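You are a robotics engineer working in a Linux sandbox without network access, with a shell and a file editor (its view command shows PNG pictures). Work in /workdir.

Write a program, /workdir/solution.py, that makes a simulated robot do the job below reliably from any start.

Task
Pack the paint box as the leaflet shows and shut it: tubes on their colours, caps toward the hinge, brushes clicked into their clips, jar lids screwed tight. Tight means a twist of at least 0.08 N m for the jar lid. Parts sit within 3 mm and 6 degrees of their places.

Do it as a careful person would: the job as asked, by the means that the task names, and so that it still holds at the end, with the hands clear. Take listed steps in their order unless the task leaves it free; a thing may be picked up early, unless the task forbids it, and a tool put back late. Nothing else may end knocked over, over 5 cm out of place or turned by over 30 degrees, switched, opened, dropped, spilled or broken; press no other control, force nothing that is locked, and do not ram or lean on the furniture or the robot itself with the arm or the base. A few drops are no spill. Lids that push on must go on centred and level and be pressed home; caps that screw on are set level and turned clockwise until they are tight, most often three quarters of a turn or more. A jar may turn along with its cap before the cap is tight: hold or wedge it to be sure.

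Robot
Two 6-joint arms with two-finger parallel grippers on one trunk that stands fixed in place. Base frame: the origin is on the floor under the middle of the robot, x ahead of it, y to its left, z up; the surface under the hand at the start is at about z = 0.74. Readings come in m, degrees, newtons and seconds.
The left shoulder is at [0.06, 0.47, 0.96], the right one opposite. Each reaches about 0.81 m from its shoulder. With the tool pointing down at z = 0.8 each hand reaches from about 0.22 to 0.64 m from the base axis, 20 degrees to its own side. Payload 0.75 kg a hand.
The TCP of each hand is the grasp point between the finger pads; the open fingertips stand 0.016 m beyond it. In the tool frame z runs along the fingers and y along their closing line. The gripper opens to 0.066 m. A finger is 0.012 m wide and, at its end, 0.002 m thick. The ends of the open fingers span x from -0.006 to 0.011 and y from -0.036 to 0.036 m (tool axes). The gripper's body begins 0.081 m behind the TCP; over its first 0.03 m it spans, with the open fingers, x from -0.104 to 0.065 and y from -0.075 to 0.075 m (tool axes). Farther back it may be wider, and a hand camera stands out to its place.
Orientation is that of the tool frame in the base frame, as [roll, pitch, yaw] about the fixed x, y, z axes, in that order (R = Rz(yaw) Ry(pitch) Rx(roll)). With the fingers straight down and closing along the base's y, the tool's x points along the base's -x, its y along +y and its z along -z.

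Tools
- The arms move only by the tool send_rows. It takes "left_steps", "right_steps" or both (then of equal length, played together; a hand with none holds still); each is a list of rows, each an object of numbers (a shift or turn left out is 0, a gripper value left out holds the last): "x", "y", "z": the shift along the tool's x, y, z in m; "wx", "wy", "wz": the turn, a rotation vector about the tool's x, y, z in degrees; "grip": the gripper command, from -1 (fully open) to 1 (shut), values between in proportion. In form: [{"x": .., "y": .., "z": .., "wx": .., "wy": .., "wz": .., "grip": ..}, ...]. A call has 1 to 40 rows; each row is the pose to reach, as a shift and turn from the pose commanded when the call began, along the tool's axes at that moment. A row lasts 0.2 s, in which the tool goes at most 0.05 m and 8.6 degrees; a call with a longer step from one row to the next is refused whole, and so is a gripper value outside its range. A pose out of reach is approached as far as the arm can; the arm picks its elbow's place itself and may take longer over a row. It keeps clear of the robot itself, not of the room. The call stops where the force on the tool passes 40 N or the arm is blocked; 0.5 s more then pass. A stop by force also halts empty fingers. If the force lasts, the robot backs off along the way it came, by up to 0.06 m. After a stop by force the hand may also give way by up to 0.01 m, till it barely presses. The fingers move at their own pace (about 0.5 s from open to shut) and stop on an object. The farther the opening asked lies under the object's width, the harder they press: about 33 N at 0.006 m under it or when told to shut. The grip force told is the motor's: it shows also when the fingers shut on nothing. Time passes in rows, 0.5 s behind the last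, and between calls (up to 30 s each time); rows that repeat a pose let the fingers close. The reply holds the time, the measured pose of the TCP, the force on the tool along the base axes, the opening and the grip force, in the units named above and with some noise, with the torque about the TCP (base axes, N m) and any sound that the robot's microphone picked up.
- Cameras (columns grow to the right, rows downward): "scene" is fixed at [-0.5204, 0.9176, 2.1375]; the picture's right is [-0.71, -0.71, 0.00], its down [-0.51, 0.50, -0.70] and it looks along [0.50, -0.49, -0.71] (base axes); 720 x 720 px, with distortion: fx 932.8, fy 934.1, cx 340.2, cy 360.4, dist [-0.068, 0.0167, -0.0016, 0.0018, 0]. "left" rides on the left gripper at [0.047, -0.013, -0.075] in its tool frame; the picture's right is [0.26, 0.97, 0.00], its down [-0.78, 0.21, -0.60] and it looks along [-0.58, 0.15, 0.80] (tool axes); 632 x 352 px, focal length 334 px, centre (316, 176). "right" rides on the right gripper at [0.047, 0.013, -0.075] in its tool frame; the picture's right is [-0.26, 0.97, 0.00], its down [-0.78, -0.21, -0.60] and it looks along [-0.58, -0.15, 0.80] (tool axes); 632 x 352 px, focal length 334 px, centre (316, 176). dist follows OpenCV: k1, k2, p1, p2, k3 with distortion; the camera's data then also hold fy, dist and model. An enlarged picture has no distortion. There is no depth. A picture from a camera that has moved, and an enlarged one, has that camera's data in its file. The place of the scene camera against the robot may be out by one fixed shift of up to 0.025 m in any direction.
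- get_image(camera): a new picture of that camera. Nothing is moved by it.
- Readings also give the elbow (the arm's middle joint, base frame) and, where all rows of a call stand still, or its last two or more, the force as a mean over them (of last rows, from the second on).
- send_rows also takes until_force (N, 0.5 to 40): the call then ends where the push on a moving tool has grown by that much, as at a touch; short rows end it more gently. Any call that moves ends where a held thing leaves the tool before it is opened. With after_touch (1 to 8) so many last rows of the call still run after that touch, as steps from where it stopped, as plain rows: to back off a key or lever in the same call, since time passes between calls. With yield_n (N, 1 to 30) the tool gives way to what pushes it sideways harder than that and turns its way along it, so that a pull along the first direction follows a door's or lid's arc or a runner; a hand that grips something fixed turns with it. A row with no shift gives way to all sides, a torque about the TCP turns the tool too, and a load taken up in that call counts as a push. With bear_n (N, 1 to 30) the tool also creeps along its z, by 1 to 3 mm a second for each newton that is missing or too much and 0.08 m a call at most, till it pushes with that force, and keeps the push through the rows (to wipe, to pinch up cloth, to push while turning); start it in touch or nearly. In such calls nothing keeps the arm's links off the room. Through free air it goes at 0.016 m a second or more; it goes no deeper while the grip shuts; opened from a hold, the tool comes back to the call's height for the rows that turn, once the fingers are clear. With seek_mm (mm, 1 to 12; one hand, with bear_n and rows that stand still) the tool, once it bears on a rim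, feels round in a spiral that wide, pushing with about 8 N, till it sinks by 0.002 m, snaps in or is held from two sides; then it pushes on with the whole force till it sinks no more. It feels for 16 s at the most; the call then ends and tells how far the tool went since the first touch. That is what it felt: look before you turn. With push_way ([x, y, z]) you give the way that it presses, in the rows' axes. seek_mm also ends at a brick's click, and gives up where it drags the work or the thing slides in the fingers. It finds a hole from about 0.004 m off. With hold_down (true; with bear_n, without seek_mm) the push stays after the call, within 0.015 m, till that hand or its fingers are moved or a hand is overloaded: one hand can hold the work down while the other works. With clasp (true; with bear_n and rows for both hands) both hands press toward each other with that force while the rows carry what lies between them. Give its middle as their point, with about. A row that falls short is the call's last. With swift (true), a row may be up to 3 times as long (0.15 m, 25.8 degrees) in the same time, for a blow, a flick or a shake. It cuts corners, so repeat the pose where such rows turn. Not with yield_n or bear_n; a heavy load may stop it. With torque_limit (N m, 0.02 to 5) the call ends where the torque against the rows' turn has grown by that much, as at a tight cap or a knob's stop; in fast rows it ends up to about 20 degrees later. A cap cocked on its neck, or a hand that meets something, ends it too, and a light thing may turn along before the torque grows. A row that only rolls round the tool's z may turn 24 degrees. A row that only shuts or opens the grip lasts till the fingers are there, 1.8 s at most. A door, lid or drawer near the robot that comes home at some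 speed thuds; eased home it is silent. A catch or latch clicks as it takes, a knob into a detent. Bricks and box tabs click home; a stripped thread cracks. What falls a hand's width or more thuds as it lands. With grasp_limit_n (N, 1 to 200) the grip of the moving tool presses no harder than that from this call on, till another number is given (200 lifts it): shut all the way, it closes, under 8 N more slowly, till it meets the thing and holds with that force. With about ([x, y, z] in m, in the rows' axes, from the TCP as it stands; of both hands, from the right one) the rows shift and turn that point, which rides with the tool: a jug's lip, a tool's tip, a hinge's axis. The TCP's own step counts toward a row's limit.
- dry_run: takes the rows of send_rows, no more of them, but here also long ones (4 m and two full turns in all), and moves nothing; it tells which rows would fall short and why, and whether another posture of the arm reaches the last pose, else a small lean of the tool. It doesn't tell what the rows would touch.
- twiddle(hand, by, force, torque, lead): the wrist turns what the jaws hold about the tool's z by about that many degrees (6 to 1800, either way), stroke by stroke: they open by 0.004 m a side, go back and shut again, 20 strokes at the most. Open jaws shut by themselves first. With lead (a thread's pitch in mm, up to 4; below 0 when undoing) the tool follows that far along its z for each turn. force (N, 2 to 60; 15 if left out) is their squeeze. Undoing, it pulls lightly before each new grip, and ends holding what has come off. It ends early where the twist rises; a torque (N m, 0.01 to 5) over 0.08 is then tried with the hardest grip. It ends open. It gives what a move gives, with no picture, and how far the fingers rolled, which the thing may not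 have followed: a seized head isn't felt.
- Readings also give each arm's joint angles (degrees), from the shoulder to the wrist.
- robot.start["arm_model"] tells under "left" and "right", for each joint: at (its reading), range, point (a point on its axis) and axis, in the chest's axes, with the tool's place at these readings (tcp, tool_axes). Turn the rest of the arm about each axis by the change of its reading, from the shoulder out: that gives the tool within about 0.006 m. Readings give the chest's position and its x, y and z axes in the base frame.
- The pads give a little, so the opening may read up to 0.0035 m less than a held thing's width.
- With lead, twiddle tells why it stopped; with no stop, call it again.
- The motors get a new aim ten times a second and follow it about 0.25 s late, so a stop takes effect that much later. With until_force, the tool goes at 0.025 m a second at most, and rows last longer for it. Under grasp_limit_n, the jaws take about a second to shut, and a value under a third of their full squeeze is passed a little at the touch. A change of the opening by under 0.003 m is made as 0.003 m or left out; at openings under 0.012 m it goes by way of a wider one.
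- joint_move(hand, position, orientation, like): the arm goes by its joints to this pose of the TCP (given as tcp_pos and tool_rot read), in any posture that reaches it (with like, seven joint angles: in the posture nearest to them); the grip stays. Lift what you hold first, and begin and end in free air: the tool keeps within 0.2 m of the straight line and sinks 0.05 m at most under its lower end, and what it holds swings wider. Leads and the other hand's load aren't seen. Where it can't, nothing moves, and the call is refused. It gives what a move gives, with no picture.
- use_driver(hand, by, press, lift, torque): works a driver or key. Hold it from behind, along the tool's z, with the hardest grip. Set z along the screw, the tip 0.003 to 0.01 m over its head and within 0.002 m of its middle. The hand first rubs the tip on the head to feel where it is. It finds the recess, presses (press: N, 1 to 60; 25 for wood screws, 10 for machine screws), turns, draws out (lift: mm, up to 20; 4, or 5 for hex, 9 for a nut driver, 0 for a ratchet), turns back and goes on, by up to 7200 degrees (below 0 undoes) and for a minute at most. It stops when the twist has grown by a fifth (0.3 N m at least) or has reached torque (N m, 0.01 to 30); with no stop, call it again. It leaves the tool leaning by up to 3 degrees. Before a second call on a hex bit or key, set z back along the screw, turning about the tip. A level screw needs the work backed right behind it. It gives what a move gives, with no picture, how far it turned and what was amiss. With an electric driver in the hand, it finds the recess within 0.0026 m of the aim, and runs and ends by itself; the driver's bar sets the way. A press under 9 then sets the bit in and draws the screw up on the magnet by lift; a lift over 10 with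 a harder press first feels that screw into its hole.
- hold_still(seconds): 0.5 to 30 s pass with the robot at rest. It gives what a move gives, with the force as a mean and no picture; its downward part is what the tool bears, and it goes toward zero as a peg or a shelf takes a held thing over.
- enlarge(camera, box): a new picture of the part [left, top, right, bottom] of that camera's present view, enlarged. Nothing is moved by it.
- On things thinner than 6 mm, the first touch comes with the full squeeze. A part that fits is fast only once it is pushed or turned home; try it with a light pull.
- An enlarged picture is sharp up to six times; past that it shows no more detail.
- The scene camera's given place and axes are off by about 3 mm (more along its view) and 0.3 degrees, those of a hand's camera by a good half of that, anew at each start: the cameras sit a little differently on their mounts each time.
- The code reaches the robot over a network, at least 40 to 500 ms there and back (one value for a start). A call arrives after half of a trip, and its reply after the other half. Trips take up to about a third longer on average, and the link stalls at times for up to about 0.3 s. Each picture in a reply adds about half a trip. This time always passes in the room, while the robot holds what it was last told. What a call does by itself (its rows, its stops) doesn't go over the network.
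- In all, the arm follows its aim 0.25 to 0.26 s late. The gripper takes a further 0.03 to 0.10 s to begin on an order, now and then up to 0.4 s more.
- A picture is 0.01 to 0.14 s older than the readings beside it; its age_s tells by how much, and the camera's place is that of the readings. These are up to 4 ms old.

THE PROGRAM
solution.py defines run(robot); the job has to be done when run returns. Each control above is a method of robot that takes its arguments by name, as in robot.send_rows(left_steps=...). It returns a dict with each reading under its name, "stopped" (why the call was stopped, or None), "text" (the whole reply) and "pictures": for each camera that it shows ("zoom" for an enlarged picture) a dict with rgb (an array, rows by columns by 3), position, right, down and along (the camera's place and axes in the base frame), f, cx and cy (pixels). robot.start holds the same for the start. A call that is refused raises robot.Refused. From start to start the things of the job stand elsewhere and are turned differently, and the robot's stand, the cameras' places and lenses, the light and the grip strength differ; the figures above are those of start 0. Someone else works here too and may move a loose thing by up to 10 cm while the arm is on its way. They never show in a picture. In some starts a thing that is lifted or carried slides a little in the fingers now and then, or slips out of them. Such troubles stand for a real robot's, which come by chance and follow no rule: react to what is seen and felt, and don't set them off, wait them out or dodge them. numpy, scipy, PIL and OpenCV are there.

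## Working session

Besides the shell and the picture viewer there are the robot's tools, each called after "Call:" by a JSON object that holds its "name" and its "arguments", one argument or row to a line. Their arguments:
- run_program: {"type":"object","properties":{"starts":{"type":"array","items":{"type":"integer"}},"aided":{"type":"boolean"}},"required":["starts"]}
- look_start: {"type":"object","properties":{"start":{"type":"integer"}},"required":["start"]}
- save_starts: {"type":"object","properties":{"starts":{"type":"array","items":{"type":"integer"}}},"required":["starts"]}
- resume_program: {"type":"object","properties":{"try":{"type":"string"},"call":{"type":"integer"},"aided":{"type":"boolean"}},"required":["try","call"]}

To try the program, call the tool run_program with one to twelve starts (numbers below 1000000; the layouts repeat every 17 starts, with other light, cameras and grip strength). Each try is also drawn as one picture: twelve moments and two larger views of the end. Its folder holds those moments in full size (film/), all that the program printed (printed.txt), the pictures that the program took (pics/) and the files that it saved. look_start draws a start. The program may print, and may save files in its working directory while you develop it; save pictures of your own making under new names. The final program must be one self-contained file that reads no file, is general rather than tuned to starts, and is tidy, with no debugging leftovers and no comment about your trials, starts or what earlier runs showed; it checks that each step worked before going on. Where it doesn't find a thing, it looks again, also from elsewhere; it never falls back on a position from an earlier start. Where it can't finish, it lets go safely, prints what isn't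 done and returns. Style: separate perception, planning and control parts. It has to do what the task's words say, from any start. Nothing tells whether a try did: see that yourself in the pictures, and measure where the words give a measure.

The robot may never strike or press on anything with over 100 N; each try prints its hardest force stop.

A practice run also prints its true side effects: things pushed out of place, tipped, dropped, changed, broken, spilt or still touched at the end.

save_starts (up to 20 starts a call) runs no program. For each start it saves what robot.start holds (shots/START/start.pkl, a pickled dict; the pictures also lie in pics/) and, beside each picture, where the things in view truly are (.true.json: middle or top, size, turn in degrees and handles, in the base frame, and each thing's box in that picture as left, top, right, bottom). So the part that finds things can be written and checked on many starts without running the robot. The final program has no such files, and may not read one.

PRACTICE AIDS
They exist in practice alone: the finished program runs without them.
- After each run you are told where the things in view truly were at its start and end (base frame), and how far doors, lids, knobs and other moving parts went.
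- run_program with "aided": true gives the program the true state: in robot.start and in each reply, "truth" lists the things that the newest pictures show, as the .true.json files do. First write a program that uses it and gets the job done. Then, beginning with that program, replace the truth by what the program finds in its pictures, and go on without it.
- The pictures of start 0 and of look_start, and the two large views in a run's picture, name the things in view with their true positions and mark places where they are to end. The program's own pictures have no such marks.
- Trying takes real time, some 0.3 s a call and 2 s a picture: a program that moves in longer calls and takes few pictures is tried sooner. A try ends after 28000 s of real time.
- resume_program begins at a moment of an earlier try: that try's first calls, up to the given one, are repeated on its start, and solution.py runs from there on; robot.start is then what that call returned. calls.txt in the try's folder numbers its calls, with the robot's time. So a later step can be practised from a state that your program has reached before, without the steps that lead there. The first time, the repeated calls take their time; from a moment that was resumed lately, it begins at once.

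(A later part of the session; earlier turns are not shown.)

```bash
cd /workdir; cat src/20_vision.py src/25_things.py
```

```text
# ======================================================================================
# Perception: pictures, and fitting shapes to them
# ======================================================================================

PALETTE = np.array(list(COLOURS.values()), float)
COLOUR = {name: index for index, name in enumerate(COLOURS)}
MOUNT = {side: pose((47.1, -12.4 * s, -75.2), turn(Z * (90 - 14.84 * s)) @ turn(X * -36.62))
         for side, s in zip(SIDES, (1, -1))}


def tint_of(rgb):
    """Two numbers for the hue and strength of a colour, and one for its brightness."""
    return np.log(rgb + 14.0) @ np.array([[0.707, 0.408, 0.333], [-0.707, 0.408, 0.333], [0, -0.816, 0.333]], rgb.dtype)


def cast_into(eye, rays, bodies):
    """Depth, colour, normal and body (-1: the table) that each ray meets first; bodies are (shape, pose)."""
    depth = np.minimum((TABLE - eye[2]) / np.minimum(rays[:, 2], -1e-6), 1e5)
    colour, body, normal = np.full(len(rays), COLOUR["table"]), np.full(len(rays), -1), np.tile(Z, (len(rays), 1))
    for index, (shape, frame) in enumerate(bodies):
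        near = np.flatnonzero(norm(np.cross(rays, frame[:3, 3] - eye)) < shape.radius)
        if len(near):
            far, paint, facing = shape.cast(apply(inverse(frame), eye), rays[near] @ frame[:3, :3])
            hit = far < depth[near]
            depth[near[hit]], colour[near[hit]], body[near[hit]] = far[hit], paint[hit], index
            normal[near[hit]] = facing[hit] @ frame[:3, :3].T
    return depth, colour, normal, body


def shaded(colour, normal):
    return PALETTE[colour] * (0.66 + 0.34 * np.clip(normal[:, 2:], 0, 1))


class View:
    """A picture with its camera's pose and a mask of the pixels that the robot doesn't hide."""

    def __init__(self, picture, camera):
        self.rgb = np.asarray(picture["rgb"], np.float32)
        self.camera, self.focal = camera, float(picture["f"])
        self.centre = np.array([picture["cx"], picture["cy"]], float) - 0.5
        self.size = np.array(self.rgb.shape[1::-1])
        self.free = np.zeros(self.rgb.shape[:2], np.uint8)
        self.free[3:-3, 3:-3] = 1
        self.gain, self.odds = np.ones(3, np.float32), None
        self.side = self.tool = self.box = None

    @property
    def eye(self):
        return self.camera[:3, 3]

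    def project(self, points):
        local = (points - self.eye) @ self.camera[:3, :3]
        return local[..., :2] / np.maximum(local[..., 2:], 3.0) * self.focal + self.centre

    def rays(self, pixels):
        return unit(np.c_[(pixels - self.centre) / self.focal, np.ones(len(pixels))] @ self.camera[:3, :3].T)

    def on_level(self, pixels, height):
        rays = self.rays(pixels)
        return self.eye + rays * ((height - self.eye[2]) / np.minimum(rays[:, 2:], -1e-3))

    def index(self, pixels):
        """Row and column of each pixel; those outside land on the masked border."""
        whole = np.clip(pixels + 0.5, 0, self.size - 1).astype(np.intp)
        return whole[..., 1], whole[..., 0]

    def shows(self, points):
        return self.free[self.index(self.project(points))] > 0

    def hide_fingers(self, tool, opening):
        for points, s in itertools.product((FINGER_LINES.reshape(-1, 3), FINGER_ROOT), (1, -1)):
            if points is not FINGER_ROOT:
                points = np.r_[points, [(19, 5, -36), (-21, 24, -40)]]
            pixels = self.project(apply(tool, (points + Y * opening / 2) * (1, s, 1)))
            outline = cv2.convexHull(pixels.astype(np.int32))
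            cv2.fillConvexPoly(self.free, outline, 0)
            cv2.polylines(self.free, [outline], True, 0, 7)

    def hide_balls(self, balls):
        depth = (balls[:, :3] - self.eye) @ self.camera[:3, 2]
        for pixel, radius, far in zip(self.project(balls[:, :3]), balls[:, 3], depth):
            if far > 60:
                cv2.circle(self.free, tuple(map(int, pixel)), int((radius + 12) * self.focal / far), 0, -1)

    def balance(self, world):
        """Takes out exposure and colour cast by the table and the wood in view."""
        pixels = grid(*(np.linspace(8, size - 8, 26) for size in self.size))
        pixels = pixels[self.free[self.index(pixels)] > 0]
        rays = self.rays(pixels)
        depth, colour, normal, _ = cast_into(self.eye, rays, world.bodies())
        known = world.on_table(self.eye + rays * depth[:, None]) & (colour <= COLOUR["floor"])
        if known.sum() >= 12:
            ratios = np.log(shaded(colour, normal) / (self.rgb[self.index(pixels)] + 1))[known]
            brightness = ratios.mean(1, keepdims=True)
            cast = np.clip(np.median(ratios - brightness, axis=0), -0.25, 0.25)
            self.gain = np.exp(np.median(brightness) + cast).astype(np.float32)

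    def likeness(self):
        """For each pixel and colour of the palette, how well they agree (0 to 1)."""
        if self.odds is None:
            tints = tint_of(cv2.GaussianBlur(self.rgb, (0, 0), 0.8) * self.gain)
            misfit = np.empty((len(PALETTE),) + self.free.shape, np.float32)
            for index, tint in enumerate(tint_of(PALETTE)):
                strength = norm(tint[:2])
                hue = unit(tint[:2] + 1e-6)
                axes = np.array([[*hue, 0], [-hue[1], hue[0], 0], [0, 0, 1]])
                spread = (0.08 + 0.17 * strength, 0.07 + 0.08 * strength, 0.45)
                misfit[index] = (((tints - tint.astype(np.float32)) @ (axes.T / spread).astype(np.float32)) ** 2).sum(2)
            self.odds = np.exp(-0.25 * (misfit - np.minimum(misfit.min(0), 8)))
        return self.odds


@dataclass
class Outline:
    """Points on the edges of a shape that should show, in its own frame, and what to expect across them."""
    points: np.ndarray
    across: np.ndarray
    contrast: np.ndarray


def outline_of(view, shape, frame, others):
    start, end, first, second = shape.edges.transpose(1, 0, 2)
    sight = apply(inverse(frame), view.eye) - start
    front, back = (sight * first).sum(1) > 0, (sight * second).sum(1) > 0
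    useful = (front != back) | (front & ((first * second).sum(1) < 0.5))
    start, end = start[useful], end[useful]
    marks = np.r_[0, np.cumsum(norm(end - start))]
    spacing = max(4 * norm(frame[:3, 3] - view.eye) / view.focal, marks[-1] / 5000)
    along = np.arange(spacing / 2, marks[-1], spacing)
    edge = np.searchsorted(marks, along) - 1
    tangent = unit(end - start)[edge]
    points = start[edge] + tangent * (along - marks[edge])[:, None]
    shown = np.flatnonzero(view.shows(apply(frame, points)))
    shown = shown[::len(shown) // 1500 + 1]
    points, tangent = points[shown], tangent[shown]

    bodies = [(shape, frame)] + others
    sight = apply(frame, points) - view.eye
    pixels = view.project(apply(frame, points))
    run = view.project(apply(frame, points + 0.1 * tangent)) - pixels
    across = unit(run[:, ::-1] * (-1, 1))
    seen = cast_into(view.eye, unit(sight), bodies)[0] > norm(sight) - 1.0
    points, pixels, across = points[seen], pixels[seen], across[seen]
    sides = [cast_into(view.eye, view.rays(pixels + s * 1.2 * across), bodies) for s in (-1, 1)]
    before, after = (shaded(colour, normal) for _, colour, normal, _ in sides)
    contrast, grey = after - before, unit(after + before)
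    telling = contrast - 0.65 * grey * (contrast * grey).sum(1, keepdims=True)
    good = ((norm(contrast) > 48) | (norm(telling) > 30)) & ((sides[0][3] == 0) | (sides[1][3] == 0))
    good &= (sides[0][1] != sides[1][1]) | (sides[0][1] == COLOUR["wood"])
    for _, colour, _, _ in sides:
        good &= ~np.isin(colour, (COLOUR["print"], COLOUR["brass"], COLOUR["brown"]))
    hue = (tint_of(after) - tint_of(before))[:, :2]
    hue = unit(hue) * (norm(hue) > 0.2)[:, None]
    return Outline(points[good], across[good], np.c_[unit(telling), hue][good])


def edge_profiles(view, pixels, across, contrast, reach):
    """The strength of the expected edge at each half pixel across it, by its contrast in colour or, where a
    shadow upsets that, in hue alone. The robot's pixels count as none."""
    offsets = np.arange(-reach - 1.5, reach + 1.6, 0.5)
    line = pixels[:, None] + across[:, None] * offsets[:, None]
    side = (across[:, ::-1] * (-1, 1))[:, None]
    colours = sum(cv2.remap(view.rgb, (line + s * side).astype(np.float32), None, cv2.INTER_LINEAR,
                            borderMode=cv2.BORDER_REPLICATE) for s in (-1.2, 0, 1.2)) * view.gain / 3
    colours = np.concatenate([colours, 55 * tint_of(colours)[..., :2]], axis=2)
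    slope = 2 * ndimage.gaussian_filter1d(colours, 1.6, axis=1, order=1, mode="nearest")
    matches = []
    for part, least in ((slice(0, 3), 0.45), (slice(3, 5), 0.8)):
        matching = (slope[..., part] * contrast[:, None, part]).sum(2)
        matches.append(matching * np.clip(matching / (norm(slope[..., part]) + 1e-6) / least, 0, 1))
    return offsets, np.maximum(*matches) * view.free[view.index(line)]


def strongest(offsets, profiles, reach):
    """Where each profile has its best peak, near ones preferred, and how strong that is."""
    inner = profiles[:, 1:-1]
    peaks = (inner >= profiles[:, :-2]) & (inner > profiles[:, 2:])
    worth = np.sqrt(np.maximum(inner, 0)) * peaks * np.exp(-0.5 * (offsets[1:-1] / reach) ** 2)
    rows, best = np.arange(len(profiles)), worth.argmax(1) + 1
    before, peak, after = (profiles[rows, best + step] for step in (-1, 0, 1))
    finer = 0.25 * (before - after) / np.minimum(before - 2 * peak + after, -1e-6)
    return offsets[best] + np.clip(finer, -0.3, 0.3), peak * (worth.max(1) > 0)


def edge_rates(view, frame, points, across):
    """How many pixels each edge point goes across its edge for a unit of each of the six motions."""
    local = apply(inverse(view.camera) @ frame, points)
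    push = np.c_[across, -(across * local[:, :2]).sum(1) / local[:, 2]] * view.focal / local[:, 2:]
    push = push @ view.camera[:3, :3].T @ frame[:3, :3]
    return np.c_[push, np.radians(np.cross(points, push))]


@dataclass
class Fit:
    """A pose found in a picture, the share and number of edge points that support it, and its covariance."""
    pose: np.ndarray
    support: float = 0.0
    count: int = 0
    spread: np.ndarray = None


def best_shift(view, frame, outline, slack):
    """The shift along x and y and the turn about z, within the slack, that best lines the edges up."""
    rates = edge_rates(view, frame, outline.points, outline.across)[:, [0, 1, 5]]
    typical = np.percentile(np.abs(rates), 90, axis=0) + 1e-6
    tries = grid(*(np.linspace(-far, far, 2 * int(min(far * rate / 1.5, most)) + 1) * (far * rate >= 1.5)
                   for far, rate, most in zip(slack, typical, (12, 12, 5))))
    pick = slice(None, None, len(rates) // 300 + 1)
    moves = tries @ rates[pick].T
    reach = min(math.ceil(np.abs(moves).max()), 70)
    pixels = view.project(apply(frame, outline.points[pick]))
    offsets, profiles = edge_profiles(view, pixels, outline.across[pick], outline.contrast[pick], reach)
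    worth = ndimage.gaussian_filter1d(ndimage.maximum_filter1d(np.tanh(profiles / 12), 3, axis=1), 2, axis=1)
    columns = np.clip(np.round((moves - offsets[0]) * 2).astype(int), 0, len(offsets) - 1)
    scores = worth[np.arange(len(worth)), columns].mean(1) - 0.02 * ((tries / (np.array(slack) + 1e-6)) ** 2).sum(1)
    x, y, yaw = tries[scores.argmax()]
    return frame @ level_pose(x, y, 0, yaw)


def spread_of(sigmas, axes=np.eye(3)):
    """The covariance of shifts along and turns about the given axes."""
    both = np.kron(np.eye(2), axes)
    return both @ np.diag(np.square(sigmas)) @ both.T


def fit_edges(view, shape, guess, spread, others=(), slack=None):
    """Fits a shape's edges. The spread is the covariance of the guess, in the shape's own axes."""
    frame, others, prior = guess, list(others), np.linalg.inv(spread)
    outline = outline_of(view, shape, frame, others)
    if slack is not None and len(outline.points) >= 8:
        frame = best_shift(view, frame, outline, slack)
    for reach, afresh in ((7, slack is not None), (4, False), (3, True), (2, False)):
        if afresh:
            outline = outline_of(view, shape, frame, others)
        if len(outline.points) < 8:
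            return Fit(guess)
        pixels = view.project(apply(frame, outline.points))
        offsets, strength = strongest(*edge_profiles(view, pixels, outline.across, outline.contrast, reach), reach)
        found = pixels + outline.across * offsets[:, None]
        trust = np.clip((strength - 2) / 6, 0, 1) * min(1.0, 150 / len(pixels)) / 1.5
        for _ in range(4):
            miss = ((found - view.project(apply(frame, outline.points))) * outline.across).sum(1)
            rates = edge_rates(view, frame, outline.points, outline.across)
            weighted = rates.T * trust / (1 + (miss / (0.35 * reach)) ** 2)
            weight = weighted @ rates
            frame = frame @ motion(np.linalg.solve(weight + prior, weighted @ miss - prior @ six_of(inverse(guess) @ frame)))
    return Fit(frame, float(np.mean((np.abs(miss) < 1.6) & (strength > 3))), len(miss), np.linalg.inv(weight + prior))


def fit_mount(picture, side, opening):
    """The pose of a hand's camera in the tool frame, from the outlines of its fingers, and the share that agree."""
    view = View(picture, MOUNT[side])
    points, ways = [], []
    for s, ((start, end), span) in itertools.product((1, -1), zip(FINGER_LINES, ((0.06, 0.42), (0.05, 0.7), (0.25, 0.75)))):
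        shares = np.linspace(*span, 20 if span[0] < 0.2 else 8)[:, None]
        points.append((start + shares * (end - start) + Y * opening / 2) * (1, s, 1))
        run = np.diff(view.project(points[-1][[0, -1]]), axis=0)[0]
        way = unit(run[::-1] * (-1, 1))
        inside = view.project(np.array([0, s * (opening / 2 + 7), -8]))
        ways.append(np.tile(way * np.sign(way @ (view.project(points[-1][0]) - inside)), (len(shares), 1)))
    points, ways, frame = np.concatenate(points), np.concatenate(ways), np.eye(4)
    view.rgb = np.minimum(view.rgb, 130)
    for reach in (24, 16, 9, 5, 3):
        pixels = view.project(apply(frame, points))
        offsets, profiles = edge_profiles(view, pixels, ways, np.tile((0.577, 0.577, 0.577, 0, 0), (len(points), 1)), reach)
        behind = view.rgb[view.index(pixels[:, None] + ways[:, None] * (offsets[:, None] - 4))].mean(2)
        offsets, strength = strongest(offsets, profiles * (behind < 85), reach)
        found = pixels + ways * offsets[:, None]
        for _ in range(5):
            miss = ((found - view.project(apply(frame, points))) * ways).sum(1)
            rates = edge_rates(view, frame, points, ways)[:, :3]
            weighted = rates.T * (strength > 4) / (1 + (miss / (0.2 * reach)) ** 2)
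            frame = shifted(frame, np.linalg.solve(weighted @ rates + 0.3 * np.eye(3), weighted @ miss - 0.3 * frame[:3, 3]))
    return inverse(frame) @ MOUNT[side], float(np.mean((np.abs(miss) < 0.8) & (strength > 4)))


@dataclass(eq=False)
class Thing:
    """Something on the table. Its pose is None till it is found; doubt is how far off that pose may be."""
    kind: str
    colour: str
    shape: Shape
    height: float
    period: float
    steps: tuple
    pose: np.ndarray = None
    doubt: float = math.inf
    last: np.ndarray = None
    seat: np.ndarray = None
    in_box: np.ndarray = None
    packed: bool = False
    tight: bool = False

    def __str__(self):
        return f"{self.colour} {self.kind}" if self.kind in ("tube", "brush") else self.kind


def new_thing(kind, colour=None):
    """A thing with the height of its middle over what it lies on, its symmetry and its search steps."""
    if kind == "tube":
        return Thing(kind, colour, tube_shape(colour), 9.3, 360, (3.5, 5, 10))
    if kind == "brush":
        return Thing(kind, colour, brush_shape(colour), BRUSH_RADIUS[colour], 360, (7, 2.5, 3))
    return Thing(kind, *{"jar": ("amber", JAR, 18, 90, (4, 4, 15)), "tin": ("metal", TIN, 19, 180, (4, 4, 15)),
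                         "lid": ("black", LID, 5, 1, (3, 3, 1)), "rest": ("white", REST, 0, 180, (5, 5, 6)),
                         "box": ("wood", OPEN_BOX, 0, 360, (12, 12, 8))}[kind])


SCATTER = (np.arange(1, 601)[:, None] * np.array([0.8191725, 0.6710436, 0.5497005])) % 1


def colour_scores(view, thing, frame, shifts, others):
    """How well the picture's colours fit the thing at each shift, and what share of it shows there."""
    shape, own = thing.shape, COLOUR[thing.colour]
    low, high = shape.corners.min(0), shape.corners.max(0)
    rim = np.array([1, 1, 0]) * max(6.0, 0.25 * shape.half[:2].min())
    aims = apply(frame, low - rim + SCATTER[:600 if shape.radius > 80 else 300] * (high - low + 2 * rim))
    rays = unit(aims - view.eye)
    depth, colour, _, body = cast_into(view.eye, rays, [(shape, frame)])
    points = np.where(body[:, None] == 0, view.eye + rays * depth[:, None], aims)
    whole = ((body == 0) & (colour != COLOUR["print"])).sum()
    far, behind, _, _ = cast_into(view.eye, rays, others)
    keep = (colour != COLOUR["print"]) & (far > norm(points - view.eye) - 4)
    points, colour, behind, inside = points[keep], colour[keep], behind[keep], body[keep] == 0
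    rows, columns = view.index(view.project(points.astype(np.float32) + shifts[:, None]))
    free = view.free[rows, columns]
    odds = view.likeness()[np.where(inside, colour, own), rows, columns] * free

    def mean(values, weights, doubt):
        return values @ weights / (free @ weights + doubt * weights.sum() + 1e-6)
    within = mean(odds, inside / np.sqrt(np.bincount(colour, minlength=len(COLOURS))[colour] + 4.0), 0.06)
    within *= np.clip(mean(odds, 1.0 * (inside & (colour == own)), 0.02) / 0.55, 0, 1)
    spill = mean(odds + 0.1 * free, 1.0 * (~inside & (behind != own)), 0)
    bare = 1 - mean(free - view.likeness()[COLOUR["table"], rows, columns] * free,
                    1.0 * (~inside & (behind == COLOUR["table"])), 0.1)
    return within * (1.08 - 0.8 * spill) * np.clip(0.3 + 1.4 * bare, 0, 1), free @ (1.0 * inside) / max(whole, 1)


def match_colours(view, thing, frame, reach, others=(), finer=1.0):
    """The best pose within reach (x, y, turn) of the frame by colours alone, with its score."""
    best = (0.0, frame)
    axes = [np.arange(-(far // step), far // step + 1) * step for far, step in zip(reach, np.array(thing.steps) * finer)]
    for yaw in axes[2][np.abs(axes[2]) <= thing.period / 2]:
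        turned = frame @ level_pose(0, 0, 0, yaw)
        shifts = (grid(*axes[:2]) @ turned[:3, :2].T).astype(np.float32)
        scores, shares = colour_scores(view, thing, turned, shifts, list(others))
        scores = scores * np.clip(0.3 + 1.2 * shares, 0, 1)
        if scores.max() > best[0]:
            best = (float(scores.max()), shifted(turned, shifts[scores.argmax()]))
    return best


CELL = 4.0
CELLS = grid(np.arange(196, 840, CELL), np.arange(-720, 720, CELL)).reshape(161, 360, 2)


def at_level(places, height):
    return np.concatenate([places, np.full(places.shape[:-1] + (1,), height)], axis=-1)


def seeds_for(view, thing, cells, level, count):
    """Up to so many places among the given cells that show the thing's colour best, amid bare table."""
    rows, columns = view.index(view.project(at_level(CELLS, level + thing.shape.half[2] * 0.7)))
    free = view.free[rows, columns].astype(np.float32)
    odds, table = view.likeness()[[COLOUR[thing.colour], COLOUR["table"]]][:, rows, columns] * free
    blur = (4 if thing.kind == "brush" else 8) / CELL
    worth = ndimage.gaussian_filter(odds * cells, blur, mode="constant")
    worth -= 0.8 * ndimage.gaussian_filter(odds, 4 * blur, mode="nearest")
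    worth *= np.clip(3 * ndimage.gaussian_filter(table, 7) / (ndimage.gaussian_filter(free, 7) + 0.01), 0, 1)
    seeds = []
    while len(seeds) < count and worth.max() > 0.12:
        seeds.append(CELLS[np.unravel_index(worth.argmax(), worth.shape)])
        worth[norm(CELLS - seeds[-1]) < min(60, thing.shape.radius * 1.2)] = 0
    return seeds


def search(view, thing, cells, level, others=(), count=4):
    """Likely poses of the thing with its middle at that level, the best first, with their scores."""
    found = []
    reach = np.maximum(thing.shape.half[:2] * 0.85, thing.steps[:2])
    for seed in seeds_for(view, thing, cells, level, count):
        score, frame = match_colours(view, thing, level_pose(*seed, level, 0), (*reach, 180), others)
        if score > 0.12:
            found.append(match_colours(view, thing, frame, 1.01 * np.array(thing.steps), others, 1 / 3))
    return sorted(found, key=lambda entry: -entry[0])


def footprint_distance(shape, frame, places):
    """How far places (x, y) lie outside the rectangle under a shape; negative inside."""
    corners = shape.corners @ (turn(-Z * yaw_of(frame)) @ frame[:3, :3]).T
    low, high = corners.min(0)[:2], corners.max(0)[:2]
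    local = (places - frame[:2, 3]) @ turn(Z * yaw_of(frame))[:2, :2]
    beyond = np.maximum(low - local, local - high)
    return norm(np.maximum(beyond, 0)) + np.minimum(beyond.max(-1), 0)
```

```bash
cd /workdir; cat src/30_world.py
```

```text
class Calibration:
    """How the arms truly lie against their readings, learnt from pictures of the box, and the box's place.

    For each arm the state holds joint offsets, a shift of its base and an offset of its tool.
    """
    ARM = {"left": slice(0, 15), "right": slice(15, 30)}
    BOX = slice(30, 33)

    def __init__(self):
        self.state = np.zeros(33)
        self.spread = np.diag(np.square(([1.5] * 6 + [1, 1, 2] + [0.7] * 3 + [0.25] * 3) * 2 + [30, 30, 5]))
        self.mount = dict(MOUNT)

    @property
    def box(self):
        x, y, yaw = self.state[self.BOX]
        return level_pose(x, y, TABLE, yaw)

    def tool(self, side, joints, state=None):
        """The true pose of the tool at these read joints."""
        errors = (self.state if state is None else state)[self.ARM[side]]
        return shifted(tool_at(side, joints + errors[:6]), errors[6:9]) @ motion(errors[9:])

    def joints(self, side, tool):
        """The read joints at which the tool truly has this pose."""
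        errors = self.state[self.ARM[side]]
        joints = joints_at(side, shifted(tool @ inverse(motion(errors[9:])), -errors[6:9]))
        return joints - errors[:6]

    def put_box(self, frame, shift, angle):
        self.state[self.BOX] = *frame[:2, 3], yaw_of(frame)
        self.spread[self.BOX] = self.spread[:, self.BOX] = 0
        self.loosen_box(shift, angle)

    def loosen_box(self, shift, angle):
        self.spread[self.BOX, self.BOX] += np.diag(np.square([shift, shift, angle]))

    def rates(self, side, joints):
        """The box's pose in the tool frame, and how it changes with the state."""
        def seen(state):
            x, y, yaw = state[self.BOX]
            return inverse(self.tool(side, joints, state)) @ level_pose(x, y, TABLE, yaw)
        now, rates = seen(self.state), np.zeros((6, 33))
        for k in np.r_[self.ARM[side], self.BOX]:
            rates[:, k] = six_of(inverse(now) @ seen(self.state + 0.01 * np.eye(33)[k])) / 0.01
        return now, rates

    def noise(self, side, rates):
        at_tool = rates[:, self.ARM[side]][:, 9:]
        return at_tool @ spread_of([0.35] * 3 + [0.1] * 3) @ at_tool.T

    def box_spread(self, side, joints):
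        """The covariance, in the box's axes, of where that hand will see the box."""
        _, rates = self.rates(side, joints)
        return rates @ self.spread @ rates.T + self.noise(side, rates)

    def learn(self, side, joints, fit):
        """Takes in a sight of the box, unless it is at odds with what is known."""
        seen, before = inverse(self.tool(side, joints)) @ fit.pose, self.state
        for _ in range(3):
            expected, rates = self.rates(side, joints)
            surprise = six_of(inverse(expected) @ seen) + rates @ (self.state - before)
            weight = np.linalg.inv(rates @ self.spread @ rates.T + self.noise(side, rates) + 2 * fit.spread)
            gain = self.spread @ rates.T @ weight
            self.state = before + gain @ surprise
        if surprise @ weight @ surprise > 30:
            self.state = before
            return False
        self.spread = self.spread - gain @ rates @ self.spread
        self.spread = (self.spread + self.spread.T) / 2
        return True


class World:
    """What is known of the table and the things on it."""

    def __init__(self):
        self.calibration = Calibration()
        self.box, self.rest = new_thing("box"), new_thing("rest")
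        self.cover = COVER_OPEN
        self.tubes = [new_thing("tube", colour) for colour in TUBE_COLOURS]
        self.brushes = [new_thing("brush", colour) for colour in BRUSH_RADIUS]
        self.tin = new_thing("tin")
        self.jars = [new_thing("jar"), new_thing("jar")]
        self.lids = [new_thing("lid"), new_thing("lid")]
        self.parts = self.tubes + self.brushes + [self.tin] + self.jars + self.lids
        for tube, x in zip(self.tubes, SLOT_X):
            tube.seat = pose((x, -51.0, 17.5))
        for brush, y in zip(self.brushes, CLIP_Y):
            brush.seat = pose((-27, y, 21 + BRUSH_RADIUS[brush.colour]))
        for part, (x, y, _) in zip(self.jars + [self.tin], POCKETS):
            part.seat = pose((x, y, FLOOR + part.height))
        for lid, (x, y, _) in zip(self.lids, POCKETS):
            lid.seat = pose((x, y, LID_TIGHT + THREAD_LENGTH))
        self.clear = np.zeros(CELLS.shape[:2], bool)
        self.clutter = ~self.clear
        self.edge, self.sightings = 215.0, np.zeros((2, len(CELLS)))
        self.unseen = self.on_table(CELLS).astype(float)

    def on_table(self, points, margin=0.0):
        """Whether points lie over the part of the table that the arms can work on, or within a margin of it."""
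        x, y = points[..., 0], points[..., 1]
        return (x > self.edge - margin) & (x < max(730.0, self.edge + 440) + margin) & (np.abs(y) < 620 + margin)

    def note_table(self, shown, bare):
        """The table's near edge is the nearest row of cells in which a good share has shown its colour."""
        self.sightings += np.array([shown, bare])[..., np.abs(CELLS[0, :, 1]) < 600].sum(2)
        rows = ndimage.binary_opening(self.sightings[1] > 0.25 * self.sightings[0] + 10, np.ones(6))
        if rows.any():
            self.edge = CELLS[rows.argmax(), 0, 0]
        if self.sightings[0, max(rows.argmax() - 5, 0)] > 60:
            self.unseen[CELLS[..., 0] < self.edge + 10] = 0
        self.mark_clear(bare | (footprint_distance(OPEN_BOX, self.box.pose, CELLS) < 50))

    def put_box(self, frame):
        self.box.pose = frame
        for part in self.parts:
            if part.in_box is not None:
                part.pose = frame @ part.in_box

    def put(self, thing, frame, doubt=math.inf):
        """Notes a thing's pose (None: it is lost). What lies in the box moves with it from then on."""
        thing.last = thing.last if thing.pose is None else thing.pose
        thing.pose, thing.doubt, thing.in_box = frame, doubt, None
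        if frame is not None and (np.abs(apply(inverse(self.box.pose), frame[:3, 3])[:2]) < BOX_HALF).all():
            thing.in_box = inverse(self.box.pose) @ frame
        elif doubt < 15:
            near = footprint_distance(thing.shape, frame, CELLS) < 24
            self.unseen[near] = 0
            self.mark_clear(near)

    def put_in_hand(self, thing, frame):
        thing.pose, thing.doubt, thing.in_box, thing.packed = frame, math.inf, None, False

    def mark_clear(self, cells):
        """Clutter is what has never been seen to be bare table or to lie by a known thing."""
        self.clear |= cells
        self.clutter = ndimage.binary_opening(~self.clear & (CELLS[..., 0] > self.edge + 20), np.ones((7, 7)))

    def put_rest(self):
        """The rest lies under the brushes, with the middle one over its middle."""
        frames = np.array([brush.pose for brush in self.brushes if brush.doubt < 15])
        if len(frames) == 3 and all(norm(frames[:, :3, 3] - frames[:, :3, 3].mean(0)) < 45):
            self.put(self.rest, level_pose(*frames[:, :2, 3].mean(0), TABLE, yaw_of(frames.sum(0))), 5)

    def level_of(self, thing, frame):
        """The height of a thing's middle by what it lies on at that place; None if it is astray in the box."""
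        place = apply(inverse(self.box.pose), frame[:3, 3])
        if (np.abs(place[:2]) < BOX_HALF).all():
            seated = norm((place - thing.seat[:3, 3])[:2]) < 7
            lowest = thing.seat[2, 3] - THREAD_LENGTH * (thing.kind == "lid")
            return TABLE + np.clip(place[2], lowest, thing.seat[2, 3]) if seated else None
        on_rest = self.rest.pose is None or footprint_distance(REST, self.rest.pose, frame[:2, 3]) < 0
        return TABLE + thing.height + REST_HEIGHT * (thing.kind == "brush" and on_rest)

    def with_box_at(self, frame):
        """A copy of the world in which the box stands elsewhere, and nothing lies there before it."""
        other = copy.copy(self)
        other.box, other.rest, *other.parts = map(copy.copy, [self.box, self.rest] + self.parts)
        other.put_box(frame)
        for part in other.known(other.rest):
            if part.in_box is None and footprint_distance(BOX, frame, part.pose[:2, 3]) < 25:
                part.pose = None
        return other

    def known(self, *skipped):
        return [thing for thing in [self.rest] + self.parts if thing.pose is not None and thing not in skipped]

    def bodies(self, *skipped):
        """The shape and pose of all that is known."""
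        bodies = [(thing.shape, thing.pose) for thing in self.known(*skipped)]
        if self.box.pose is not None:
            bodies.append((COVER, self.box.pose @ cover_at(self.cover)))
            if self.box not in skipped:
                bodies.append((BOX, self.box.pose))
        return bodies


def in_seat(thing):
    """Whether a thing has been seen to lie well within the bounds of its seat."""
    if thing.in_box is None or thing.doubt > 8:
        return False
    off = inverse(thing.seat) @ thing.in_box
    return norm(off[:2, 3]) < 2.3 and off[2, 3] < 3 and abs(wrap(yaw_of(off), thing.period)) < 4.5


class Eyes:
    """Takes pictures and keeps the world up to date from them."""

    def __init__(self, link, world):
        self.link, self.world, self.calibration = link, world, world.calibration
        self.masks, self.scene_shift = {}, None

    def robot_balls(self, side):
        joints = self.link.joints(side)
        elbow = arm_frames(side, joints)[0]
        upper = np.r_[np.linspace(SHOULDER[side], elbow, 8), np.linspace(SHOULDER[side] - 200 * Z, SHOULDER[side], 5)]
        return np.r_[arm_balls(side, joints, hand_balls(self.link.opening(side))), np.c_[upper, np.full(13, 50.0)]]

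    def calibrate_mount(self, side):
        picture = self.link.picture(side)
        mount, agreement = fit_mount(picture, side, self.link.opening(side))
        self.calibration.mount[side] = mount if agreement > 0.5 else MOUNT[side]
        self.masks[side] = View(picture, self.calibration.mount[side])
        self.masks[side].hide_fingers(np.eye(4), WIDE)
        return agreement > 0.8

    def hand_view(self, side):
        tool = self.calibration.tool(side, self.link.joints(side))
        view = View(self.link.picture(side), tool @ self.calibration.mount[side])
        view.side, view.tool = side, tool
        view.hide_fingers(tool, self.link.opening(side))
        view.hide_balls(self.robot_balls(SIDES[side == "left"]))
        view.balance(self.world)
        return view

    def scene_view(self, middle, radius):
        """An enlarged picture, from the fixed camera, of the table round a place."""
        whole = self.link.start["pictures"]["scene"]
        overview = View(whole, camera_of(whole))
        ring = np.array([(radius * math.cos(a), radius * math.sin(a), z) for a in np.arange(8) * np.pi / 4 for z in (0, 150)])
        pixels = overview.project(ring + (*middle[:2], TABLE))
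        size = min(np.ptp(pixels, axis=0).max(), overview.size.min())
        corner = np.clip((pixels.min(0) + pixels.max(0) - size) / 2, 0, overview.size - size)
        picture = self.link.enlarged("scene", np.r_[corner, corner + size])
        view = View(picture, shifted(camera_of(picture), 0 if self.scene_shift is None else self.scene_shift))
        for side in SIDES:
            view.hide_balls(self.robot_balls(side))
        view.balance(self.world)
        return view

    def spot_box(self, guess):
        """The box's pose as the fixed camera has it, sought ever farther from the guess; None if it isn't seen."""
        world = self.world
        shape = OPEN_BOX if world.cover else SHUT_BOX
        searches = [(level_pose(470, 0, TABLE, 0), 430, (270, 270, 180))]
        if guess is not None:
            searches[:0] = [(guess, 300, (0, 0, 0)), (guess, 300, (125, 125, 40))]
        view = None
        for frame, radius, reach in searches:
            if view is None or radius > 300:
                view = self.scene_view(frame[:3, 3], radius)
            if any(reach):
                model = dataclasses.replace(world.box, shape=shape)
                _, frame = match_colours(view, model, frame, reach, finer=1.5)
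                _, frame = match_colours(view, model, frame, (19, 19, 13), finer=0.5)
            contents = [(part.shape, frame @ part.in_box) for part in world.parts if part.in_box is not None]
            fit = fit_edges(view, shape, frame, spread_of((15, 15, 1, 0.4, 0.4, 5)), contents, (12, 12, 5))
            if fit.support > 0.7 and fit.count > 60:
                return level_pose(*fit.pose[:2, 3], TABLE, yaw_of(fit.pose))
        return None

    def find_box(self, guess=None):
        """Checks the box's place with the fixed camera, and tells whether it has been moved."""
        frame = self.spot_box(self.world.box.pose if guess is None else guess)
        if frame is None:
            raise Trouble("the box is not to be seen")
        far, angle = (math.inf, 0) if self.world.box.pose is None else gap(self.world.box.pose, frame)
        moved = far > 5 or angle > 1.5
        if moved:
            self.calibration.put_box(frame, *((18, 1.5) if self.scene_shift is None else (3, 0.7)))
            self.world.put_box(self.calibration.box)
            self.world.mark_clear(footprint_distance(OPEN_BOX, frame, CELLS) < 20)
        return moved

    def see_cover(self):
        """Notes whether the box's lid is open or down."""
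        world = self.world
        view = self.scene_view(world.box.pose[:3, 3], 300)

        def support(angle):
            frame = world.box.pose @ cover_at(angle)
            return fit_edges(view, COVER, frame, spread_of((3, 3, 3, 1, 1, 1)), [(BOX, world.box.pose)]).support
        world.cover = max((COVER_OPEN, 0.0), key=support)

    def calibrate_scene(self):
        """Shifts the fixed camera so that it has the box where the hands have it."""
        frame = self.spot_box(self.world.box.pose)
        if frame is not None and gap(frame, self.world.box.pose)[0] < (50 if self.scene_shift is None else 8):
            self.scene_shift = self.world.box.pose[:3, 3] - frame[:3, 3] + (0 if self.scene_shift is None else self.scene_shift)

    def see_box(self, view):
        """Whether the box is found in a hand's view; then view.box is its pose as this view has it."""
        world, calibration, joints = self.world, self.calibration, self.link.joints(view.side)
        spread, guess = calibration.box_spread(view.side, joints), calibration.box
        reach = 3 * np.sqrt(np.diag(spread))[[0, 1, 5]]
        if max(reach[:2]) > 12 or reach[2] > 5:
            others = [(part.shape, part.pose) for part in world.known() if part.in_box is None]
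            _, guess = match_colours(view, world.box, guess, reach, others)
            _, guess = match_colours(view, world.box, guess, (12.1, 12.1, 8.1), others, 1 / 3)
        fit = fit_edges(view, BOX, guess, 3 * spread + spread_of((1.5, 1.5, 0.5, 0.15, 0.15, 0.4)),
                        world.bodies(world.box), np.clip(reach, (2.5, 2.5, 1), (9, 9, 4)))
        if fit.support < 0.66 or fit.count < 50:
            return False
        if not calibration.learn(view.side, joints, fit):
            calibration.loosen_box(10, 3)
            if not calibration.learn(view.side, joints, fit):
                return False
        world.put_box(calibration.box)
        tool = calibration.tool(view.side, joints)
        view.box = tool @ inverse(view.tool) @ fit.pose
        view.tool, view.camera = tool, tool @ calibration.mount[view.side]
        return True

    def rate(self, view, thing, guess, spread, slack):
        """How well edges and colours agree on the thing near the guess (0 if they don't), and its pose."""
        others = self.world.bodies(thing)
        fit = fit_edges(view, thing.shape, guess, spread, others, slack)
        (score,), (share,) = colour_scores(view, thing, fit.pose, np.zeros((1, 3)), others)
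        good = fit.count >= 14 and share > 0.3 and fit.support > 0.6 and score > 0.25
        return (fit.support + score + 0.25 * min(share - 0.8, 0)) * good, fit.pose

    def confirm(self, view, thing, guess, spread, slack, least=1.15):
        """The thing's pose near the guess, either way round, or None."""
        rating, frame = self.rate(view, thing, guess, spread, slack)
        if thing.period == 360 and 0 < rating < 1.6:
            rating, frame = max((rating, frame), self.rate(view, thing, frame @ HALF_TURN, spread, slack), key=first_of)
        return frame if rating > least else None

    def share_shown(self, view, thing, frame):
        return colour_scores(view, thing, frame, np.zeros((1, 3)), self.world.bodies(thing))[1][0]

    def doubt_in(self, view, thing, frame):
        """How far off a pose found in this view may be; a thing that is partly hidden may be misread."""
        far = norm(frame[:3, 3] - view.eye)
        hidden = max(0.0, 0.85 - self.share_shown(view, thing, frame))
        return (12.0 if view.side is None else 1.0 + far / 80) + hidden * (far > 220) * 90

    def see(self, view, thing):
        """Whether the thing is found at or near its known pose, which is then brought up to date."""
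        guess, level = thing.pose, self.world.level_of(thing, thing.pose)
        turns = 8 if thing.period > 1 else 0.1
        if level is None:
            spread = spread_of((8, 8, 2, 3, 3, turns))
        else:
            rise = 1.5 if thing.kind == "lid" and thing.in_box is not None else 0.1
            guess, spread = level_pose(*guess[:2, 3], level, yaw_of(guess)), spread_of((8, 8, rise, 0.2, 0.2, turns))
        slack = (5, 5, 5 * (thing.period > 1))
        frame = self.confirm(view, thing, guess, spread, slack) if thing.doubt < 8 else None
        if frame is None:
            reach = 14 + 1.5 * min(thing.doubt, 30)
            _, guess = match_colours(view, thing, guess, (reach, reach, 16), self.world.bodies(thing))
            frame = self.confirm(view, thing, guess, spread, slack)
        if frame is not None:
            self.world.put(thing, frame, self.doubt_in(view, thing, frame))
        return frame is not None

    def seek(self, view, thing):
        """Whether the thing is found anywhere on the table in this view."""
        world = self.world
        cells = world.on_table(CELLS, 30) & (footprint_distance(BOX, world.box.pose, CELLS) > 0)
        rivals = [other for other in world.known(thing) if "brush" not in (other.kind, thing.kind)]
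        for other in rivals:
            cells &= footprint_distance(other.shape, other.pose, CELLS) > 0
        if view.side is not None:
            cells &= norm(at_level(CELLS, TABLE) - view.eye) < 620
        spread = spread_of((8, 8, 0.5, 0.3, 0.3, 8 if thing.period > 1 else 0.1))
        level = TABLE + thing.height + REST_HEIGHT * (thing.kind == "brush")
        for score, guess in search(view, thing, cells, level, world.bodies(thing)):
            guess = pose(view.on_level(view.project(guess[None, :3, 3]), world.level_of(thing, guess) or level)[0],
                         guess[:3, :3])
            frame = self.confirm(view, thing, guess, spread, (4, 4, 5 * (thing.period > 1)), 1.3) if score > 0.33 else None
            if frame is not None and all(footprint_distance(o.shape, o.pose, frame[:2, 3]) > 4 for o in rivals):
                self.world.put(thing, frame, self.doubt_in(view, thing, frame))
                return True
        return False

    def see_bare_table(self, view):
        """Notes where the table is bare; gives the cells that the view shows and those of them that are bare."""
        points, box = at_level(CELLS, TABLE), self.world.box.pose
        rows, columns = view.index(view.project(points))
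        shown = (view.free[rows, columns] > 0) & (norm(points - view.eye) < (750 if view.side else math.inf))
        hiding = [(BOX_HULL, box), (COVER_HULL, box @ cover_at(self.world.cover))]
        shown[shown] = cast_into(view.eye, unit(points[shown] - view.eye), hiding)[3] < 0
        bare = shown & (view.likeness()[COLOUR["table"], rows, columns] > 0.4)
        self.world.note_table(shown, bare)
        return shown, bare

    def take_stock(self, view):
        """Looks for everything in a view from high up. Small patches amid bare table stay worth another look."""
        world = self.world
        if view.side is not None:
            self.see_box(view)
        shown, bare = self.see_bare_table(view)
        for thing in world.parts:
            if thing.pose is None:
                self.seek(view, thing)
            elif thing.in_box is None and thing.doubt > 12 and self.doubt_in(view, thing, thing.pose) < thing.doubt:
                if not self.see(view, thing):
                    world.put(thing, None)
                    self.seek(view, thing)
        if world.rest.pose is None:
            world.put_rest()
        inner = ndimage.binary_erosion(shown, iterations=4)
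        world.unseen[inner] *= np.where(ndimage.binary_closing(bare, iterations=10), 0.6, 0.04)[inner]
        world.unseen[ndimage.binary_erosion(bare, iterations=2)] = 0

    def finds_seated(self, view, part):
        """Whether a packed part is seen where it belongs."""
        before = copy.copy(part)
        if self.share_shown(view, part, part.pose) > 0.5 and self.see(view, part) and in_seat(part):
            return True
        part.pose, part.in_box, part.doubt = before.pose, before.in_box, before.doubt
        return False

    def is_down(self, view, lid):
        """Whether a lid is seen at the lower end of its jar's thread."""
        guess = view.box @ shifted(lid.seat, -Z * THREAD_LENGTH / 2)
        fit = fit_edges(view, lid.shape, guess, spread_of((0.4, 0.4, 4, 0.2, 0.2, 0.1)), self.world.bodies(lid))
        return fit.support > 0.6 and apply(inverse(view.box), fit.pose[:3, 3])[2] < LID_TIGHT + 1.5

    def see_held(self, view, thing, held):
        """The pose of a held thing in the tool frame, starting from the one expected; None if it doesn't show."""
        guess, others = view.tool @ held, self.world.bodies(thing)
        axes, slack = held[:3, :3].T, np.abs(held[:3, :3].T @ (7, 0, 0)) * (1, 1, 0)
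        if thing.period == 1:
            slack = (4, 4, 0)
        fits = [fit_edges(view, thing.shape, guess, spread_of(sigmas, axes), others, shifts)
                for sigmas, shifts in (((1.5, 0.5, 0.1, 0.2, 0.2, 0.7), None), ((5, 0.7, 2, 0.5, 5, 2), slack))]
        fit = fits[fits[1].support > fits[0].support + 0.15]
        return inverse(view.tool) @ fit.pose if fit.support > 0.55 and fit.count >= 12 else None


def camera_of(picture):
    axes = Rotation.from_matrix(np.c_[picture["right"], picture["down"], picture["along"]]).as_matrix()
    return pose(1000 * np.array(picture["position"]), axes)
```

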